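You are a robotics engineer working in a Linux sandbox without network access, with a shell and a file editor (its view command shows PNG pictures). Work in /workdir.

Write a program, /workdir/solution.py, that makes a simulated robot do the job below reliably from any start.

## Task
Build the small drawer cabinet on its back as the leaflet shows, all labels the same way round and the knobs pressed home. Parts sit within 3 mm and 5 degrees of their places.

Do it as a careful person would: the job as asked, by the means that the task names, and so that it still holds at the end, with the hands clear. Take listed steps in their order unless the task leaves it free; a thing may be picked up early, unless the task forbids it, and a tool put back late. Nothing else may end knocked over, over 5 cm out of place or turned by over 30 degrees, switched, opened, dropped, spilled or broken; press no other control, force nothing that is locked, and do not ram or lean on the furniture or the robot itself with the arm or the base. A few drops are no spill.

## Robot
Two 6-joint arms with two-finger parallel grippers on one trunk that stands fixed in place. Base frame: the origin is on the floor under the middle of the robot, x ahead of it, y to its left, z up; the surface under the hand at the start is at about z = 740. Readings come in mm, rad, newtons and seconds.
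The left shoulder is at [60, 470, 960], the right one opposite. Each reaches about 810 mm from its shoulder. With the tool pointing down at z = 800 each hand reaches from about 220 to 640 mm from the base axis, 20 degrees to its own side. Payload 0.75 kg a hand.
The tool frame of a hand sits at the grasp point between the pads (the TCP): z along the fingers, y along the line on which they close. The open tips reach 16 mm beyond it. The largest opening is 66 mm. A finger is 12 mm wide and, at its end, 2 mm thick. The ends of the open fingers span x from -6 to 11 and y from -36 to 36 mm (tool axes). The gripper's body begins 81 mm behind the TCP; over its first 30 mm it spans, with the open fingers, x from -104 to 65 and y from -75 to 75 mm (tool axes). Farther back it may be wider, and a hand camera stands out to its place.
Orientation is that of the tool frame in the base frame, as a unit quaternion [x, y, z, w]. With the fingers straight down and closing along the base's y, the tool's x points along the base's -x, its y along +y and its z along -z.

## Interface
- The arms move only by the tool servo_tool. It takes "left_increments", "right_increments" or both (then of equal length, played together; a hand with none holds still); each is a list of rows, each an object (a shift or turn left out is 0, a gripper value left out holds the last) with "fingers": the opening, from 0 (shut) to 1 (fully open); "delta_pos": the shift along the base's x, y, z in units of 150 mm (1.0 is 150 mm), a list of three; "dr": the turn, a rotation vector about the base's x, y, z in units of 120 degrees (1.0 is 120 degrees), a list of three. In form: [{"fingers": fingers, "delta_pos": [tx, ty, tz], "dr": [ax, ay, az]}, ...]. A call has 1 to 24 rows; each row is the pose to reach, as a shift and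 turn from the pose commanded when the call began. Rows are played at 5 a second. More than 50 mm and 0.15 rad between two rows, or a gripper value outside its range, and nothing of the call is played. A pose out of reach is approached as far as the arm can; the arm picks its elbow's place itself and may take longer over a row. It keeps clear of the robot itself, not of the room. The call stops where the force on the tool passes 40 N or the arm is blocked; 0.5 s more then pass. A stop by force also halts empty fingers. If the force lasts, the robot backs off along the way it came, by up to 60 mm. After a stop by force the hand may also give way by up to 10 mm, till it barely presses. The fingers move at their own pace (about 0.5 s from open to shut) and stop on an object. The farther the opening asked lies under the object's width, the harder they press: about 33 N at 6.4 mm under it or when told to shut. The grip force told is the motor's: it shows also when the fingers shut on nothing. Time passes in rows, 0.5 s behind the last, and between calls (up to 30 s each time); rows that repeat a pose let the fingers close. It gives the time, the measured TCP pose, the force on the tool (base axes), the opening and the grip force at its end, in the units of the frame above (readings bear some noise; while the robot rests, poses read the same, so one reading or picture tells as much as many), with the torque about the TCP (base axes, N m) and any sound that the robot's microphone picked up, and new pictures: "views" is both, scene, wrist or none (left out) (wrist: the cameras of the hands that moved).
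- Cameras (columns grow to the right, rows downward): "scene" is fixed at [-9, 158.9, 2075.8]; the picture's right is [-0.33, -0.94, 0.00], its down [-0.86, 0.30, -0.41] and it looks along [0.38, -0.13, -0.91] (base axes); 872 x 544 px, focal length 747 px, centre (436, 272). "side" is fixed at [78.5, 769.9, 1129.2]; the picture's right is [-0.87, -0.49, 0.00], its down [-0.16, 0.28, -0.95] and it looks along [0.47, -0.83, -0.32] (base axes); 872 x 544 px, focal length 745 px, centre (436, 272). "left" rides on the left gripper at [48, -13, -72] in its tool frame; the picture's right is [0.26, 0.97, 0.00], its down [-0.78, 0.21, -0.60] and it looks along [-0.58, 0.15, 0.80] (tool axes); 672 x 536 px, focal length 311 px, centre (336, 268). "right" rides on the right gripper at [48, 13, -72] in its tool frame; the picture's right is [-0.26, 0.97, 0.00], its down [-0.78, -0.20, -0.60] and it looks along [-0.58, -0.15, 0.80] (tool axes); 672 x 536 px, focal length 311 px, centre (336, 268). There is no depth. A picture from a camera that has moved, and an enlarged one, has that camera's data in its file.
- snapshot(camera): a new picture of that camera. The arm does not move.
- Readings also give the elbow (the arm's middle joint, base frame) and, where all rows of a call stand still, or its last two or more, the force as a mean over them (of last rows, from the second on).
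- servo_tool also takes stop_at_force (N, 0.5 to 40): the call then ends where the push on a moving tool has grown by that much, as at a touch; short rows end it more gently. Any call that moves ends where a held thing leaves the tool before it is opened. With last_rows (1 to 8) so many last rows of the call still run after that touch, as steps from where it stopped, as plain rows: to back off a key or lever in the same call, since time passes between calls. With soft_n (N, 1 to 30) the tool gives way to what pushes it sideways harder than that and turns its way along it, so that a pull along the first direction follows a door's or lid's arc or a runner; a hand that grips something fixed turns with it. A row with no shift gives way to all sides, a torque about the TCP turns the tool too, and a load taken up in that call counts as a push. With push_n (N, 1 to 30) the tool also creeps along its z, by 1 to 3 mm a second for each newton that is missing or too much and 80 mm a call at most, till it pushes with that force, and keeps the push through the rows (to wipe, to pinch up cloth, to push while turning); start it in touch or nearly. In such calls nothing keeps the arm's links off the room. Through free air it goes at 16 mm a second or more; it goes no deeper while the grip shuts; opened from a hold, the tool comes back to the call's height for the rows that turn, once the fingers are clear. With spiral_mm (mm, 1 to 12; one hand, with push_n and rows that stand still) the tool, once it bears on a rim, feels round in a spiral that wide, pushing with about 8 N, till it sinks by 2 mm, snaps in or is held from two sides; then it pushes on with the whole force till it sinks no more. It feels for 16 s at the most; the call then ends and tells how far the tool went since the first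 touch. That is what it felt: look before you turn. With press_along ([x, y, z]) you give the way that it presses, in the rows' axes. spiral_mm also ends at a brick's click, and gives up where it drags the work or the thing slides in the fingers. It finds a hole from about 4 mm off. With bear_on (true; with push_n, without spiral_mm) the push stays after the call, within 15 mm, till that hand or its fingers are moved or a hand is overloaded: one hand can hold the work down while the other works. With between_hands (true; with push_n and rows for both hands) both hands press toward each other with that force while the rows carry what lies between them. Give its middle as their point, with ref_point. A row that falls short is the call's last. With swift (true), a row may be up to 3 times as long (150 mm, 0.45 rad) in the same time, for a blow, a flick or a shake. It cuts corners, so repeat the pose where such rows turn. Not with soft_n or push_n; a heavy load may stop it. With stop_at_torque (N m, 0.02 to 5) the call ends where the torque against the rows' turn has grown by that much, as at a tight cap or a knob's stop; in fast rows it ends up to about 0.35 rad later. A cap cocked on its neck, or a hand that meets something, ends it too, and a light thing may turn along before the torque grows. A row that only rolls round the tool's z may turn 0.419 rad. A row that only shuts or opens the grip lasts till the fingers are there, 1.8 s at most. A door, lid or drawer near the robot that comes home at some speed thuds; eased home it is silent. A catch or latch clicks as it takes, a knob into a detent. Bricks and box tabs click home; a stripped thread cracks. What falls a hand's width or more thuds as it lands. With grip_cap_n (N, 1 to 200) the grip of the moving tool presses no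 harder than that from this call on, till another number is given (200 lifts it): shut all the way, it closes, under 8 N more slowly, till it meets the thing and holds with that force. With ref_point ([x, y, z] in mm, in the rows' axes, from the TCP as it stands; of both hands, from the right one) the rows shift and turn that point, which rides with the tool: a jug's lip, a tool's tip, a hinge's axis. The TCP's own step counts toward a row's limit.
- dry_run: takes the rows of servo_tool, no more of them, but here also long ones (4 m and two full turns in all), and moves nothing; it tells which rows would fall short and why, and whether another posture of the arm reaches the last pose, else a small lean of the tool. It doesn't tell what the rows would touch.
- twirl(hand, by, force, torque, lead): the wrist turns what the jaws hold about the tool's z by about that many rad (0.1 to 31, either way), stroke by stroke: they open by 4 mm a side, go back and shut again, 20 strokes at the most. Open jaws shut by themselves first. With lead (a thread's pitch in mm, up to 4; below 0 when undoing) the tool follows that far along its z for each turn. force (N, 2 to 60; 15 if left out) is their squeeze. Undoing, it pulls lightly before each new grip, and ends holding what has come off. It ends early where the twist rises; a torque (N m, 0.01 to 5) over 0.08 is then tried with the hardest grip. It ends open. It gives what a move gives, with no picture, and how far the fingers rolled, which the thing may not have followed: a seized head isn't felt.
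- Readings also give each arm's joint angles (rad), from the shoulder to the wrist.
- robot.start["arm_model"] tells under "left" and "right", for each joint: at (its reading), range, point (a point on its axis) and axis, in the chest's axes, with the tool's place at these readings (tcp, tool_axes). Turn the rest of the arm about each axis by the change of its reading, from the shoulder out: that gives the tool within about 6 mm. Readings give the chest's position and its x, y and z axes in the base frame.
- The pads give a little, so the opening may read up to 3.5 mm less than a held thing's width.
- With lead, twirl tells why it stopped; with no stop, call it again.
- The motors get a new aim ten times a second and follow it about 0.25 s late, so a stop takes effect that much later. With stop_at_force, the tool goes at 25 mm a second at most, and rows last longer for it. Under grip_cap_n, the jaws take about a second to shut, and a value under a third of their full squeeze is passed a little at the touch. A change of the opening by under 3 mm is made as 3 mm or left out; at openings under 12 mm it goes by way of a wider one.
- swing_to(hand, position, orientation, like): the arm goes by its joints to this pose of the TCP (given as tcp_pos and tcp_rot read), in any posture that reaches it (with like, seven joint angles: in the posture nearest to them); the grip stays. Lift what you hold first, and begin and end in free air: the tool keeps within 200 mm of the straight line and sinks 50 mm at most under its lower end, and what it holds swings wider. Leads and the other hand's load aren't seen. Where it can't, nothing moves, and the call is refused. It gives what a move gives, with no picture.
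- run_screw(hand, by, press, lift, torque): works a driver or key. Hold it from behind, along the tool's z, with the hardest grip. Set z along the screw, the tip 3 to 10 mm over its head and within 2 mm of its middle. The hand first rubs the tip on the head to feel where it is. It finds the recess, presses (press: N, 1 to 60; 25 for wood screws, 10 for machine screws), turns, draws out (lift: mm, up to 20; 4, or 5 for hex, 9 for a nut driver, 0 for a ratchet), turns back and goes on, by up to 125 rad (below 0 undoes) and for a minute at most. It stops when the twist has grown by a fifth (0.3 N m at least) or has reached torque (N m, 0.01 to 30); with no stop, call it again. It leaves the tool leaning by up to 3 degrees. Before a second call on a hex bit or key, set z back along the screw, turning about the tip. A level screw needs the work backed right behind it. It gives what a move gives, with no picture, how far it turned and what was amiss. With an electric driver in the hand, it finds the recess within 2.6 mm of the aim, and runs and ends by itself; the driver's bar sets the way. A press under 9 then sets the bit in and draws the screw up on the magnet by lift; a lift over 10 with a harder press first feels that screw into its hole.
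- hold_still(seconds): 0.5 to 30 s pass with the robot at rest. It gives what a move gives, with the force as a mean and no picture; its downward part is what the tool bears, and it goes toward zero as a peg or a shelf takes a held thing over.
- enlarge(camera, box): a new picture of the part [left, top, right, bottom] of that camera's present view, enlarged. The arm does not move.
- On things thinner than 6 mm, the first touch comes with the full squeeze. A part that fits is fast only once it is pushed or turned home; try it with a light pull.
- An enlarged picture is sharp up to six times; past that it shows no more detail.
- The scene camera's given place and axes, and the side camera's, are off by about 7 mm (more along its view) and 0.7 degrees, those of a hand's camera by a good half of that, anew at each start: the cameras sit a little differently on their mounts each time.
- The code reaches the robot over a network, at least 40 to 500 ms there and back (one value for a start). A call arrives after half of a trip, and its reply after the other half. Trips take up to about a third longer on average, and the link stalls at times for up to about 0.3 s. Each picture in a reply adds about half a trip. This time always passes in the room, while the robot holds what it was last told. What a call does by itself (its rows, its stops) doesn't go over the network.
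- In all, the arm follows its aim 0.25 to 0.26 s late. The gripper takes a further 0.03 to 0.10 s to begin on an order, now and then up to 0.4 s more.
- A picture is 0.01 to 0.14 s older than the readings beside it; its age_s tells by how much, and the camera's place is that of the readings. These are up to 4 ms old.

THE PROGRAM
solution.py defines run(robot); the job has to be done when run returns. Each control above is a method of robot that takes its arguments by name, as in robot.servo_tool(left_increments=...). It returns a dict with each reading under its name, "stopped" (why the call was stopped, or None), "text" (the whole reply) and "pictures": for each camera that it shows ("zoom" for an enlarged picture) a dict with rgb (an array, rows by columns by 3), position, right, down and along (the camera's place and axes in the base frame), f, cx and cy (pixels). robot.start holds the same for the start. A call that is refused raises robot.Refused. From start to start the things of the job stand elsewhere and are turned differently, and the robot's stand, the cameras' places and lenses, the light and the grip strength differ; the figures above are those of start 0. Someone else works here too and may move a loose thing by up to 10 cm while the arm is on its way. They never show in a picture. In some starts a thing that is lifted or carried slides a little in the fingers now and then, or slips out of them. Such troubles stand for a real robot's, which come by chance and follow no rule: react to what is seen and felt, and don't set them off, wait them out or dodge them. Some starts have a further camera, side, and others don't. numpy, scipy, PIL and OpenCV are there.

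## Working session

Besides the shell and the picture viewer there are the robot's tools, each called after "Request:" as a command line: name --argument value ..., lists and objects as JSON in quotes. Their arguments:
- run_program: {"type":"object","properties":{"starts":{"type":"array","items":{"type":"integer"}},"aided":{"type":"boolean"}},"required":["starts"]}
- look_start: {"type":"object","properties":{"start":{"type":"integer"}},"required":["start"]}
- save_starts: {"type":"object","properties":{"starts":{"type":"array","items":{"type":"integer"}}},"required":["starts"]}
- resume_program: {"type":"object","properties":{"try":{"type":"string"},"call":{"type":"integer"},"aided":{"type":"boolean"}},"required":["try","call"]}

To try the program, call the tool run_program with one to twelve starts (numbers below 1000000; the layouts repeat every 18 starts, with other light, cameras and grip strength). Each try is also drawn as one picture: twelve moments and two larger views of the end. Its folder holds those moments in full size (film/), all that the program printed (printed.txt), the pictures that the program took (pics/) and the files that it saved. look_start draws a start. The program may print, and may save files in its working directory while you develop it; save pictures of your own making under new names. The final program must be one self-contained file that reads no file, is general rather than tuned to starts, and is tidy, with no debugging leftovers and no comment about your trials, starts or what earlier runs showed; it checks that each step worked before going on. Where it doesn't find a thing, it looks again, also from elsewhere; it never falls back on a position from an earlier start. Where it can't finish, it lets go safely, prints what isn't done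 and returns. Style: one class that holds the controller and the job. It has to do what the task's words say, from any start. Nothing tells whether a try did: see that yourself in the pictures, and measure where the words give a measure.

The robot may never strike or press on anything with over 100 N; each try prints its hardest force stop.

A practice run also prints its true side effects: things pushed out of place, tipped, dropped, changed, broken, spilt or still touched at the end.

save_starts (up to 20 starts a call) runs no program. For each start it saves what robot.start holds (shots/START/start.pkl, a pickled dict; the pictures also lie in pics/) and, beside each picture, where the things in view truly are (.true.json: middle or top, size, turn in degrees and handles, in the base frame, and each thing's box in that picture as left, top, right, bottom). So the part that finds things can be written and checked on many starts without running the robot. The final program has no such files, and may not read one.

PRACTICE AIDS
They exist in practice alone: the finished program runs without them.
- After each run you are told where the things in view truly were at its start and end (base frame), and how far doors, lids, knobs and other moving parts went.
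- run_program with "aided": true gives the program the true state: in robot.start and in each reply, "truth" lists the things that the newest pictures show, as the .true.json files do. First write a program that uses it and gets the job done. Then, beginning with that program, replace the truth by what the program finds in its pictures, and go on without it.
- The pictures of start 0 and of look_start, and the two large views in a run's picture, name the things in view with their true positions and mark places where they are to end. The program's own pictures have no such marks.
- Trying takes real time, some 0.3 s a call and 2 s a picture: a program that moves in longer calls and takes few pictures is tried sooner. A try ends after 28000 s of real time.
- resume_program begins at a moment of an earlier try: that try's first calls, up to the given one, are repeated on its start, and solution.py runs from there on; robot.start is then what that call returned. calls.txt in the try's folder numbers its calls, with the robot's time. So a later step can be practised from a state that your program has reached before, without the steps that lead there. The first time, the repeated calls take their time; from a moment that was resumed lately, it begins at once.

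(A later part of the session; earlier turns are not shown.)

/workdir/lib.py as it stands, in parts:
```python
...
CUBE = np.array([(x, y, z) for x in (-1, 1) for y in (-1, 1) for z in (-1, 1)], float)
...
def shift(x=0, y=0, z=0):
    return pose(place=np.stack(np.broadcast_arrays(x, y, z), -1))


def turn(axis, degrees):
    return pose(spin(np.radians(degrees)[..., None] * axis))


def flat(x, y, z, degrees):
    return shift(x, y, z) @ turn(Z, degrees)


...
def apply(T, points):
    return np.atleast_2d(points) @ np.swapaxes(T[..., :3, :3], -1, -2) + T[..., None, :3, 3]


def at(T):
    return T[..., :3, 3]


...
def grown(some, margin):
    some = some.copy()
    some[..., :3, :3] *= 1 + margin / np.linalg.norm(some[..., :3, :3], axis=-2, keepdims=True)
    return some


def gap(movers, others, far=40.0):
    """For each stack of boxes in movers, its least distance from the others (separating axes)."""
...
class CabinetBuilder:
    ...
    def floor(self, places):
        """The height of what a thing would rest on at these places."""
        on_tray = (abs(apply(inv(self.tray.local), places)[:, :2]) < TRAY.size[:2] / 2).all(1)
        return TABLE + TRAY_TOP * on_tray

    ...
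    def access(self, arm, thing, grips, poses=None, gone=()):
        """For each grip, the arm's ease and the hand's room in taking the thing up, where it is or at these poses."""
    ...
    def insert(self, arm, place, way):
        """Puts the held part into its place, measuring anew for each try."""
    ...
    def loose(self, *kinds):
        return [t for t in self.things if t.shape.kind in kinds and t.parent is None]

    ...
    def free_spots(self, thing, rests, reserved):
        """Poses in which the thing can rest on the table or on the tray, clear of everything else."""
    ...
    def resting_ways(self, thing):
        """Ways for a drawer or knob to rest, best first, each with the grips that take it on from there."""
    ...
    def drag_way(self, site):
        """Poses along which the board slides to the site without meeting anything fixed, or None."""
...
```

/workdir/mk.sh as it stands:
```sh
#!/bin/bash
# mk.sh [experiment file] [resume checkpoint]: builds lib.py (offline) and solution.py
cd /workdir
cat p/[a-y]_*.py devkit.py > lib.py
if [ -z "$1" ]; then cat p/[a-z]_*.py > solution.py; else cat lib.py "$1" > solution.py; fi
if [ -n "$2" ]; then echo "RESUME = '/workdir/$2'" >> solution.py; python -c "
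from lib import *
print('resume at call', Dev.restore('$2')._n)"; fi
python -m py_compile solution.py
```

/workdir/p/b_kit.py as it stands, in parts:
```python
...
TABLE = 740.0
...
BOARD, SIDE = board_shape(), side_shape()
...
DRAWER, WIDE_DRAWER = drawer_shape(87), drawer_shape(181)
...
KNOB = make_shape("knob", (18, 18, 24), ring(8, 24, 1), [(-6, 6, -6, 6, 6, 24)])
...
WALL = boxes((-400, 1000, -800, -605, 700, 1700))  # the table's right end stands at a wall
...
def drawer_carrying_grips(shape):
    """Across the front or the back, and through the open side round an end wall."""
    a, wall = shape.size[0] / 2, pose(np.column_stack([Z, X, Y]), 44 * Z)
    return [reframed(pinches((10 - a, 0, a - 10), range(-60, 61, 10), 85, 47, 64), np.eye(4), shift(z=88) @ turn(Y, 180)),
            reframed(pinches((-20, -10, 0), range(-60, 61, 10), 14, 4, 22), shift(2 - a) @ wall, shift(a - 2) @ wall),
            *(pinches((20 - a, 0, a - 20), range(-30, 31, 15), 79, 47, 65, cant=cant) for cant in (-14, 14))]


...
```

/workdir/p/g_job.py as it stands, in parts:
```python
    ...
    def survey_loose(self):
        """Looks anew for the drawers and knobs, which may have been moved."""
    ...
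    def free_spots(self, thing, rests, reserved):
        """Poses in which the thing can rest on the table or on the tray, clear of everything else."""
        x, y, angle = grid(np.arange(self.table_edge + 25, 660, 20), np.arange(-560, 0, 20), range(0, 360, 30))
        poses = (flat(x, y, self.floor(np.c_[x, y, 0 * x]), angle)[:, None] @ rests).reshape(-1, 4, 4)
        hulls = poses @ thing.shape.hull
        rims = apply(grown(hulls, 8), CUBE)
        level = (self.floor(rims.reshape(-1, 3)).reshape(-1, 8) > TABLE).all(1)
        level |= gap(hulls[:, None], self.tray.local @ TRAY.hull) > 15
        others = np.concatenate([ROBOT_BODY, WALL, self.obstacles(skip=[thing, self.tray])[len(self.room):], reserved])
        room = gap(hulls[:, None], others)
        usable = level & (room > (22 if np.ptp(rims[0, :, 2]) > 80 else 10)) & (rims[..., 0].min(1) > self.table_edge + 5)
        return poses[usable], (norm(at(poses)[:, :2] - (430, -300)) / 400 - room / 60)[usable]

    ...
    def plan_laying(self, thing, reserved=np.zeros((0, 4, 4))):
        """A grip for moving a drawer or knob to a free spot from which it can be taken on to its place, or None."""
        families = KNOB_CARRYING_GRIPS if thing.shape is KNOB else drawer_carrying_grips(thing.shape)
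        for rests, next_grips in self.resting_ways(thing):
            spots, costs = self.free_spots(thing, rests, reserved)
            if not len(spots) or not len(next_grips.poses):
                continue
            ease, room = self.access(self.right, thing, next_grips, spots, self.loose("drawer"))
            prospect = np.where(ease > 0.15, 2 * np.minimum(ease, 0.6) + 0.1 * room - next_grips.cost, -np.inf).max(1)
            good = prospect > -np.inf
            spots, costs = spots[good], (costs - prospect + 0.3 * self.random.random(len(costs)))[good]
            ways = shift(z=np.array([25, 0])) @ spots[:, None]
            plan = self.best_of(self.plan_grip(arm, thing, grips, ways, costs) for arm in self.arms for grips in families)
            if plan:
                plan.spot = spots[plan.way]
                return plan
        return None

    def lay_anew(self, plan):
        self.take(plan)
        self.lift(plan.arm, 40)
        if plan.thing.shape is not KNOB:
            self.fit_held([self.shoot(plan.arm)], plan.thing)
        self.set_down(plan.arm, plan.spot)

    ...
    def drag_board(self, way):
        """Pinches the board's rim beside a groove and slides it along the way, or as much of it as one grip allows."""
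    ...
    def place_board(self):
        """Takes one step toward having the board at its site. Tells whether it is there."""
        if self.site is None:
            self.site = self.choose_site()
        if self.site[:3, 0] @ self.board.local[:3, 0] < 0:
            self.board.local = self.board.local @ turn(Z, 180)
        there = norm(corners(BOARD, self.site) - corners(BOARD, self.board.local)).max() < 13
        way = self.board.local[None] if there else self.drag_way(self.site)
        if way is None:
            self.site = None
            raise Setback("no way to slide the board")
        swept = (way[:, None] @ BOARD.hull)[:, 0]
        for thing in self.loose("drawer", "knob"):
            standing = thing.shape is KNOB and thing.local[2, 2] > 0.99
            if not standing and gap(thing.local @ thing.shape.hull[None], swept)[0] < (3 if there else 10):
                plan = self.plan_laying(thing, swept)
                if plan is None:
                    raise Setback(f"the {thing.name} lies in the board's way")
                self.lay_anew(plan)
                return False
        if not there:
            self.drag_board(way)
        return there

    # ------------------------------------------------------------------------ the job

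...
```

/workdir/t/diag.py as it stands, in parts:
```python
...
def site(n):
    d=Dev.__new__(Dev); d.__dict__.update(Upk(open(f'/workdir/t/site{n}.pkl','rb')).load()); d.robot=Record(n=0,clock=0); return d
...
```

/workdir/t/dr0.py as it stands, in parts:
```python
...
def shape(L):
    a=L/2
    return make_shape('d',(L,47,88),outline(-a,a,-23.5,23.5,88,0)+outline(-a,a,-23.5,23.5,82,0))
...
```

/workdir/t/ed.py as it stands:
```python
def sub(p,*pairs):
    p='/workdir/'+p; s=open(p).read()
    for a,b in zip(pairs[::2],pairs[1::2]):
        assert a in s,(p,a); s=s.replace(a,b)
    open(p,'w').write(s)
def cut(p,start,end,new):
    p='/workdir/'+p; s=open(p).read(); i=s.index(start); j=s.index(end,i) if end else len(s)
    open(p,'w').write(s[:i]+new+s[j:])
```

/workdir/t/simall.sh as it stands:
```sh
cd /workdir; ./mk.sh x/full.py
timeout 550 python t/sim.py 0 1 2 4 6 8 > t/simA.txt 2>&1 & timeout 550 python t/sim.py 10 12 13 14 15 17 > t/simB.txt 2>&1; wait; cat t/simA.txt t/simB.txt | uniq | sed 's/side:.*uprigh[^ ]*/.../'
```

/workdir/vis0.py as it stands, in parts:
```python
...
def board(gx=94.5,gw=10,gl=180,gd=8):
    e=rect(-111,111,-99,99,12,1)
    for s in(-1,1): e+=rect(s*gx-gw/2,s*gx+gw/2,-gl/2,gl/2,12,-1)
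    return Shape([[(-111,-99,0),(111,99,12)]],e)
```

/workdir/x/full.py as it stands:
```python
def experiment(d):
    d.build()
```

```bash
cd /workdir && cat > t/dg3.py <<'E'
import sys; sys.path.insert(0,'/workdir'); sys.path.insert(0,'/workdir/t')
from diag import *
d=site(10); d.room=np.concatenate([d.room,WALL]); d.site=flat(382,-34,740,-100); arm=d.right
d.board.local=d.board.local@turn(Z,180*(d.board.local[:3,0]@d.site[:3,0]<0))
way=d.drag_way(d.site); swept=(way[:,None]@BOARD.hull)[:,0]
t=[t for t in d.things if 'yellow' in t.name][0]; print(t.local.round(2))
for g in drawer_carrying_grips(DRAWER): e,room=d.access(arm,t,g); print('access',(e>0).sum(),e.max())
for rests,ng in d.resting_ways(t):
    spots,c=d.free_spots(t,rests,swept); print(len(spots),np.unique((at(spots@shift(z=44))[:,:2]/40).round()*40,axis=0).tolist())
    if len(spots):
        e,room=d.access(arm,t,ng,spots,d.loose('drawer')); print('  prospect',(e>0.15).any(1).sum())
print([(x.name,at(x.local).round()) for x in d.loose('drawer','leaflet','tray')])
E
python t/dg3.py
```

```text
[[  -0.88   -0.01    0.47  501.9 ]
 [   0.47   -0.14    0.87 -221.85]
 [   0.06    0.99    0.13  764.58]
 [   0.      0.      0.      1.  ]]
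access 0 -1.0
access 42 1.0
access 0 -1.0
access 0 -1.0
46 [[360.0, -560.0], [400.0, -560.0], [440.0, -560.0], [480.0, -560.0], [480.0, -280.0], [520.0, -560.0], [560.0, -560.0], [600.0, -560.0], [600.0, -200.0], [640.0, -560.0], [640.0, -200.0], [640.0, -160.0]]
  prospect 10
0 []
92 [[360.0, -560.0], [400.0, -560.0], [440.0, -560.0], [480.0, -560.0], [480.0, -280.0], [520.0, -560.0], [560.0, -560.0], [600.0, -560.0], [600.0, -200.0], [640.0, -560.0], [640.0, -200.0], [640.0, -160.0]]
  prospect 10
0 []
[('leaflet', array([ 745., -145.,  742.])), ('blue drawer', array([ 599., -284.,  752.])), ('red drawer', array([ 595., -369.,  752.])), ('green drawer', array([ 472., -363.,  752.])), ('yellow drawer', array([ 502., -222.,  765.])), ('wide drawer', array([ 529., -452.,  752.])), ('tray', array([ 508., -364.,  740.]))]
```

```bash
cd /workdir && cat > /tmp/e.py <<'E'
import sys; sys.path.insert(0,'/workdir/t')
from ed import *
sub('p/g_job.py','''        rims = apply(grown(hulls, 8), CUBE)
        level = (self.floor(rims.reshape(-1, 3)).reshape(-1, 8) > TABLE).all(1)
''','''        rims, bearing = apply(grown(hulls, 8), CUBE), apply(grown(hulls, 12), CUBE * 0.6)
        level = (self.floor(bearing.reshape(-1, 3)).reshape(-1, 8) > TABLE).all(1)
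''','np.arange(-560, 0, 20), range(0, 360, 30))','np.arange(-555, 0, 15), range(0, 360, 30))')
cut('p/g_job.py','''        for thing in self.loose("drawer", "knob"):
            standing''','    # ------------------------------------------------------------------------ the job','''        in_the_way = [t for t in self.loose("drawer", "knob") if not (t.shape is KNOB and t.local[2, 2] > 0.99)
                      and gap(t.local @ t.shape.hull[None], swept)[0] < (3 if there else 10)]
        plan = next(filter(None, (self.plan_laying(thing, swept) for thing in in_the_way)), None)
        if plan:
            self.lay_anew(plan)
        elif not there:
            self.drag_board(way)
            if in_the_way:
                self.survey_loose()
        return there and not plan

''')
E
python /tmp/e.py && ./mk.sh x/full.py && python t/sim.py 10 13 8 | uniq | sed 's/side:.*uprigh[^ ]*/.../'
```

```text
10 [382. -34.] -100 6s board*:r1.2/0 ... blue d:r1.8/5 green:r1.7/5 wide d*:r4.7/1 ->(469,-360) wide d:r1.9/0 red dr*:r4.7/10 ->(469,-315) red dr:r1.6/15 yellow*:r3.1/13 ->(489,-285) yellow:r1.9/0 knob:r2.3/0 knob:r2.2/15 knob:r2.3/0 knob:r2.1/15 knob:r2.2/0 34s
13 [370.  26.] -100 9s yellow*:r3.1/29 ->(357,-525) board*:r1.7/15 ... green:r1.4/20 wide d:r1.1/0 blue d*:r4.9/0 ->(417,-300) blue d:r1.8/5 yellow:r0.1/5 Setback: no red drawer can be taken up.
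Setback: no red drawer can be taken up.
Stopped: no red drawer can be taken up.
115s
8 [358.  26.] -90 8s yellow*:r4.2/19 ->(377,-210) board*:r1.7/0 ... wide d:r1.8/0 blue d:r1.8/0 yellow:r1.7/5 green:r1.5/20 red dr*:r4.7/0 ->(437,-315) red dr:r1.3/25 knob:r2.2/0 knob:r1.9/15 knob:r2.2/0 knob*:r3.3/0 ->(423,-295) knob:r1.4/46 knob*:r1.9/20 ->(437,-304) knob:r1.5/46 25s
MB 845
```

```bash
cd /workdir && cat > /tmp/e.py <<'E'
import sys; sys.path.insert(0,'/workdir/t')
from ed import *
sub('p/g_job.py','''        for rests, next_grips in self.resting_ways(thing):
''','''        options = [(arm, grips) for arm in self.arms for grips in families if self.access(arm, thing, grips)[0].max() > 0]
        for rests, next_grips in self.resting_ways(thing) if options else []:
''','''            ease, room = self.access(self.right, thing, next_grips, spots, self.loose("drawer"))
''','''            ease, room = np.concatenate([self.access(self.right, thing, next_grips, some, self.loose("drawer"))
                                         for some in np.array_split(spots, len(spots) // 300 + 1)], 1)
''','ways, costs) for arm in self.arms for grips in families)','ways, costs) for arm, grips in options)')
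E
python /tmp/e.py && ./mk.sh x/full.py && python t/sim.py 13 0 | uniq | sed 's/side:.*uprigh[^ ]*/.../'
```

```text
13 [370.  26.] -100 9s yellow*:r3.1/29 ->(357,-525) board*:r1.7/15 ... green:r1.4/20 wide d:r1.1/0 blue d*:r4.9/0 ->(417,-300) blue d:r1.8/5 yellow:r0.1/5 Setback: no red drawer can be taken up.
Setback: no red drawer can be taken up.
Stopped: no red drawer can be taken up.
29s
0 [370.  14.] -100 9s knob*:r3.2/0 ->(397,-416) board*:r1.2/15 ... wide d:r1.8/5 blue d:r1.8/0 yellow:r1.8/5 green:r1.5/15 red dr*:r4.8/0 ->(437,-300) red dr:r1.4/20 knob:r2.2/0 knob:r2.0/15 knob:r2.3/0 knob:r1.7/30 knob:r1.4/46 19s
MB 211
```

Request:
run_program --starts '[0,8,10,12,14]' --aided true

```text
start 0: the program ran to its end; ended at 248 s after 73 calls; force stops 0; side effects: none; picture: runs/040_start0/film.png
truly, at the start (base frame, mm): grooved back board middle [500.0, -9.0, 746.0], turned -81.0 degrees; housed side panel middle [470.0, 347.0, 796.0], turned 0.0 degrees; housed side panel middle [470.0, 203.0, 796.0], turned 0.0 degrees; slotted panel middle [470.0, 239.0, 792.0], turned 0.0 degrees; short upright middle [470.0, 311.0, 792.0], turned 0.0 degrees; plain panel middle [470.0, 383.0, 792.0], turned 0.0 degrees; plain panel middle [470.0, 275.0, 792.0], turned 0.0 degrees; plain panel middle [470.0, 167.0, 792.0], turned 0.0 degrees; red drawer box middle [551.0, -303.0, 796.0], turned -1.0 degrees; yellow drawer box middle [431.0, -216.0, 796.0], turned 179.0 degrees; green drawer box middle [429.0, -301.0, 796.0], turned -1.0 degrees; blue drawer box middle [553.0, -218.0, 796.0], turned -1.0 degrees; wide drawer box middle [540.0, -413.0, 796.0], turned 173.0 degrees; wooden knob middle [328.0, -68.0, 748.0], turned 19.0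 degrees; wooden knob middle [338.0, -250.0, 758.0], turned 89.0 degrees; wooden knob middle [337.0, -300.0, 758.0], turned 89.0 degrees
truly, at the end (base frame, mm): grooved back board middle [500.0, -9.0, 746.0], turned -81.0 degrees; housed side panel middle [470.0, 347.0, 796.0], turned 0.0 degrees; housed side panel middle [470.0, 203.0, 796.0], turned 0.0 degrees; slotted panel middle [470.0, 239.0, 792.0], turned 0.0 degrees; short upright middle [470.0, 311.0, 792.0], turned 0.0 degrees; plain panel middle [470.0, 383.0, 792.0], turned 0.0 degrees; plain panel middle [470.0, 275.0, 792.0], turned 0.0 degrees; plain panel middle [470.0, 167.0, 792.0], turned 0.0 degrees; red drawer box middle [551.0, -303.0, 796.0], turned -1.0 degrees; yellow drawer box middle [431.0, -216.0, 796.0], turned 179.0 degrees; green drawer box middle [429.0, -301.0, 796.0], turned -1.0 degrees; blue drawer box middle [553.0, -218.0, 796.0], turned -1.0 degrees; wide drawer box middle [540.0, -413.0, 796.0], turned 173.0 degrees; wooden knob middle [328.0, -68.0, 748.0], turned 19.0 degrees; wooden knob middle [338.0, -250.0, 758.0], turned 89.0 degrees; wooden knob middle [337.0, -300.0, 758.0], turned 89.0 degrees
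Traceback (most recent call last):
  File "solution.py", line 1621, in survey
    self.find_knobs(views)
    ~~~~~~~~~~~~~~~^^^^^^^
  File "solution.py", line 1656, in find_knobs
    if view and self.refit(view, knob) and knob.match > 0.72:
                ~~~~~~~~~~^^^^^^^^^^^^
  File "solution.py", line 2017, in refit
    T = t.local; r = Dev.refit(s, view, t); s.say('  refit', t.name, r, round(t.match, 2), six(T, t.local)); return r
                                                             ^^^^^^
AttributeError: 'types.SimpleNamespace' object has no attribute 'name'
done 0 of 17; calls 73 cpu 39

start 8: the program ran to its end; ended at 222 s after 74 calls; force stops 0; side effects: none; picture: runs/040_start8/film.png
truly, at the start (base frame, mm): grooved back board middle [453.0, 4.0, 746.0], turned -94.0 degrees; housed side panel middle [470.0, 347.0, 796.0], turned 0.0 degrees; housed side panel middle [470.0, 203.0, 796.0], turned 0.0 degrees; slotted panel middle [470.0, 239.0, 792.0], turned 0.0 degrees; short upright middle [470.0, 311.0, 792.0], turned 0.0 degrees; plain panel middle [470.0, 383.0, 792.0], turned 0.0 degrees; plain panel middle [470.0, 275.0, 792.0], turned 0.0 degrees; plain panel middle [470.0, 167.0, 792.0], turned 0.0 degrees; red drawer box middle [546.0, -295.0, 796.0], turned 0.0 degrees; yellow drawer box middle [384.0, -122.0, 775.0], turned -140.0 degrees; green drawer box middle [424.0, -295.0, 796.0], turned 0.0 degrees; blue drawer box middle [546.0, -210.0, 796.0], turned 0.0 degrees; wide drawer box middle [466.0, -408.0, 796.0], turned -144.0 degrees; wooden knob middle [611.0, -135.0, 748.0], turned 9.0 degrees; wooden knob middle [295.0, -173.0, 749.0], turned 167.0 degrees; wooden knob middle [332.0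, -295.0, 758.0], turned 90.0 degrees
truly, at the end (base frame, mm): grooved back board middle [453.0, 4.0, 746.0], turned -94.0 degrees; housed side panel middle [470.0, 347.0, 796.0], turned 0.0 degrees; housed side panel middle [470.0, 203.0, 796.0], turned 0.0 degrees; slotted panel middle [470.0, 239.0, 792.0], turned 0.0 degrees; short upright middle [470.0, 311.0, 792.0], turned 0.0 degrees; plain panel middle [470.0, 383.0, 792.0], turned 0.0 degrees; plain panel middle [470.0, 275.0, 792.0], turned 0.0 degrees; plain panel middle [470.0, 167.0, 792.0], turned 0.0 degrees; red drawer box middle [546.0, -295.0, 796.0], turned 0.0 degrees; yellow drawer box middle [384.0, -122.0, 775.0], turned -140.0 degrees; green drawer box middle [424.0, -295.0, 796.0], turned 0.0 degrees; blue drawer box middle [546.0, -210.0, 796.0], turned 0.0 degrees; wide drawer box middle [466.0, -408.0, 796.0], turned -144.0 degrees; wooden knob middle [611.0, -135.0, 748.0], turned 9.0 degrees; wooden knob middle [295.0, -173.0, 749.0], turned 167.0 degrees; wooden knob middle [332.0, -295.0, 758.0], turned 90.0 degrees
Traceback (most recent call last):
  File "solution.py", line 1621, in survey
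    self.find_knobs(views)
    ~~~~~~~~~~~~~~~^^^^^^^
  File "solution.py", line 1656, in find_knobs
    if view and self.refit(view, knob) and knob.match > 0.72:
                ~~~~~~~~~~^^^^^^^^^^^^
  File "solution.py", line 2017, in refit
    T = t.local; r = Dev.refit(s, view, t); s.say('  refit', t.name, r, round(t.match, 2), six(T, t.local)); return r
                                                             ^^^^^^
AttributeError: 'types.SimpleNamespace' object has no attribute 'name'
done 0 of 17; calls 74 cpu 38

start 10: the program ran to its end; ended at 1009 s after 403 calls; force stops 1, the hardest at 40 N; side effects: none; picture: runs/040_start10/film.png
truly, at the start (base frame, mm): grooved back board middle [506.0, -30.0, 746.0], turned -90.0 degrees; housed side panel middle [520.0, 297.0, 796.0], turned 0.0 degrees; housed side panel middle [520.0, 153.0, 796.0], turned 0.0 degrees; slotted panel middle [520.0, 189.0, 792.0], turned 0.0 degrees; short upright middle [520.0, 261.0, 792.0], turned 0.0 degrees; plain panel middle [520.0, 333.0, 792.0], turned 0.0 degrees; plain panel middle [520.0, 225.0, 792.0], turned 0.0 degrees; plain panel middle [520.0, 117.0, 792.0], turned 0.0 degrees; red drawer box middle [596.0, -360.0, 796.0], turned -2.0 degrees; yellow drawer box middle [521.0, -176.0, 771.0], turned 153.0 degrees; green drawer box middle [474.0, -356.0, 796.0], turned -2.0 degrees; blue drawer box middle [599.0, -275.0, 796.0], turned -2.0 degrees; wide drawer box middle [531.0, -443.0, 796.0], turned -2.0 degrees; wooden knob middle [386.0, -252.0, 758.0], turned 88.0 degrees; wooden knob middle [384.0, -302.0, 758.0], turned 88.0 degrees; wooden knob middle [382.0, -352.0, 758.0], turned 88.0 degrees
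truly, at the end (base frame, mm): grooved back board middle [373.0, -29.0, 746.0], turned -100.0 degrees; housed side panel middle [357.0, -123.0, 792.0], turned -10.0 degrees; housed side panel middle [390.0, 66.0, 792.0], turned 170.0 degrees; slotted panel middle [400.0, -34.0, 796.0], turned -100.0 degrees; short upright middle [400.0, -34.0, 796.0], turned -10.0 degrees; plain panel middle [294.0, -15.0, 796.0], turned -100.0 degrees; plain panel middle [347.0, -24.0, 796.0], turned -100.0 degrees; plain panel middle [453.0, -43.0, 796.0], turned -100.0 degrees; red drawer box middle [596.0, -360.0, 796.0], turned -2.0 degrees; yellow drawer box middle [548.0, -157.0, 784.0], turned 91.0 degrees; green drawer box middle [474.0, -356.0, 796.0], turned -2.0 degrees; blue drawer box middle [500.0, -286.0, 796.0], turned -2.0 degrees; wide drawer box middle [531.0, -443.0, 796.0], turned -2.0 degrees; wooden knob middle [386.0, -252.0, 758.0], turned 88.0 degrees; wooden knob middle [384.0, -302.0, 758.0], turned 88.0 degrees; wooden knob middle [382.0, -352.0, 758.0], turned 88.0 degrees
The yellow drawer is not to be found.
Setback: the right arm was stopped: stopped in row 7 (right hand): the force on the tool passed its limit at 40 N (the readings are from after the stop); the commanded pose is now the measured one.
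Setback: the blue drawer is not where it was.
Stopped: the board is not to be found.
done 7 of 17; calls 403 cpu 132

start 12: the program ran to its end; ended at 1040 s after 451 calls; force stops 0; side effects: none; picture: runs/040_start12/film.png
truly, at the start (base frame, mm): grooved back board middle [526.0, -68.0, 746.0], turned -90.0 degrees; housed side panel middle [520.0, 297.0, 796.0], turned 0.0 degrees; housed side panel middle [520.0, 153.0, 796.0], turned 0.0 degrees; slotted panel middle [520.0, 189.0, 792.0], turned 0.0 degrees; short upright middle [520.0, 261.0, 792.0], turned 0.0 degrees; plain panel middle [520.0, 333.0, 792.0], turned 0.0 degrees; plain panel middle [520.0, 225.0, 792.0], turned 0.0 degrees; plain panel middle [520.0, 117.0, 792.0], turned 0.0 degrees; red drawer box middle [708.0, -381.0, 784.0], turned -107.0 degrees; yellow drawer box middle [493.0, -220.0, 796.0], turned 73.0 degrees; green drawer box middle [493.0, -345.0, 796.0], turned -106.0 degrees; blue drawer box middle [604.0, -267.0, 796.0], turned 0.0 degrees; wide drawer box middle [544.0, -438.0, 796.0], turned 0.0 degrees; wooden knob middle [389.0, -254.0, 758.0], turned 90.0 degrees; wooden knob middle [390.0, -304.0, 758.0], turned 90.0 degrees; wooden knob middle [390.0, -354.0, 758.0], turned 90.0 degrees
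truly, at the end (base frame, mm): grooved back board middle [370.0, -25.0, 746.0], turned -102.0 degrees; housed side panel middle [350.0, -122.0, 792.0], turned -12.0 degrees; housed side panel middle [389.0, 71.0, 792.0], turned 168.0 degrees; slotted panel middle [396.0, -31.0, 796.0], turned -102.0 degrees; short upright middle [396.0, -31.0, 796.0], turned -11.0 degrees; plain panel middle [290.0, -10.0, 796.0], turned -102.0 degrees; plain panel middle [343.0, -19.0, 796.0], turned -102.0 degrees; plain panel middle [449.0, -42.0, 796.0], turned -102.0 degrees; red drawer box middle [708.0, -381.0, 784.0], turned -107.0 degrees; yellow drawer box middle [414.0, -83.0, 796.0], turned -102.0 degrees; green drawer box middle [379.0, 21.0, 796.0], turned -101.0 degrees; blue drawer box middle [360.0, -72.0, 796.0], turned -101.0 degrees; wide drawer box middle [317.0, -12.0, 835.0], turned -102.0 degrees; wooden knob middle [390.0, -254.0, 758.0], turned 90.0 degrees; wooden knob middle [390.0, -304.0, 758.0], turned 90.0 degrees; wooden knob middle [390.0, -354.0, 758.0], turned 90.0 degrees
Setback: the right arm was stopped: stopped in row 6 (right hand): the held thing left the tool; the commanded pose is now the measured one.
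Stopped: the board is not to be found.
done 10 of 17; calls 451 cpu 65

start 14: the program ran to its end; ended at 1520 s after 628 calls; force stops 1, the hardest at 40 N; side effects: none; picture: runs/040_start14/film.png
truly, at the start (base frame, mm): grooved back board middle [521.0, -64.0, 746.0], turned 84.0 degrees; housed side panel middle [499.0, 298.0, 796.0], turned -1.0 degrees; housed side panel middle [497.0, 154.0, 796.0], turned -1.0 degrees; slotted panel middle [498.0, 190.0, 792.0], turned -1.0 degrees; short upright middle [499.0, 262.0, 792.0], turned -1.0 degrees; plain panel middle [500.0, 334.0, 792.0], turned -1.0 degrees; plain panel middle [498.0, 226.0, 792.0], turned -1.0 degrees; plain panel middle [497.0, 118.0, 792.0], turned -1.0 degrees; red drawer box middle [691.0, -333.0, 763.0], turned 134.0 degrees; yellow drawer box middle [427.0, -266.0, 796.0], turned -178.0 degrees; green drawer box middle [430.0, -351.0, 796.0], turned 2.0 degrees; blue drawer box middle [560.0, -273.0, 796.0], turned 108.0 degrees; wide drawer box middle [473.0, -437.0, 796.0], turned 15.0 degrees; wooden knob middle [334.0, -254.0, 758.0], turned 92.0 degrees; wooden knob middle [336.0, -304.0, 758.0], turned 92.0 degrees; wooden knob middle [338.0, -354.0, 758.0], turned 92.0 degrees
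truly, at the end (base frame, mm): grooved back board middle [332.0, -15.0, 746.0], turned 69.0 degrees; housed side panel middle [366.0, 74.0, 792.0], turned 159.0 degrees; housed side panel middle [298.0, -104.0, 792.0], turned -21.0 degrees; slotted panel middle [357.0, -25.0, 796.0], turned -111.0 degrees; short upright middle [357.0, -25.0, 796.0], turned -21.0 degrees; plain panel middle [256.0, 14.0, 796.0], turned 69.0 degrees; plain panel middle [307.0, -5.0, 796.0], turned 69.0 degrees; plain panel middle [408.0, -43.0, 796.0], turned -111.0 degrees; red drawer box middle [399.0, 10.0, 796.0], turned -111.0 degrees; yellow drawer box middle [365.0, -78.0, 796.0], turned -111.0 degrees; green drawer box middle [349.0, 30.0, 796.0], turned -111.0 degrees; blue drawer box middle [315.0, -59.0, 796.0], turned -111.0 degrees; wide drawer box middle [281.0, 4.0, 796.0], turned -111.0 degrees; wooden knob middle [305.0, 33.0, 852.0], turned 92.0 degrees; wooden knob middle [336.0, -305.0, 758.0], turned 92.0 degrees; wooden knob middle [338.0, -355.0, 758.0], turned 92.0 degrees
Setback: the right arm was stopped: stopped in row 3 (right hand): the force on the tool passed its limit at 40 N (the readings are from after the stop); the commanded pose is now the measured one.
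Setback: the knob of the wide drawer does not snap in.
Stopped: the board is not to be found.
done 12 of 17; calls 628 cpu 87
```

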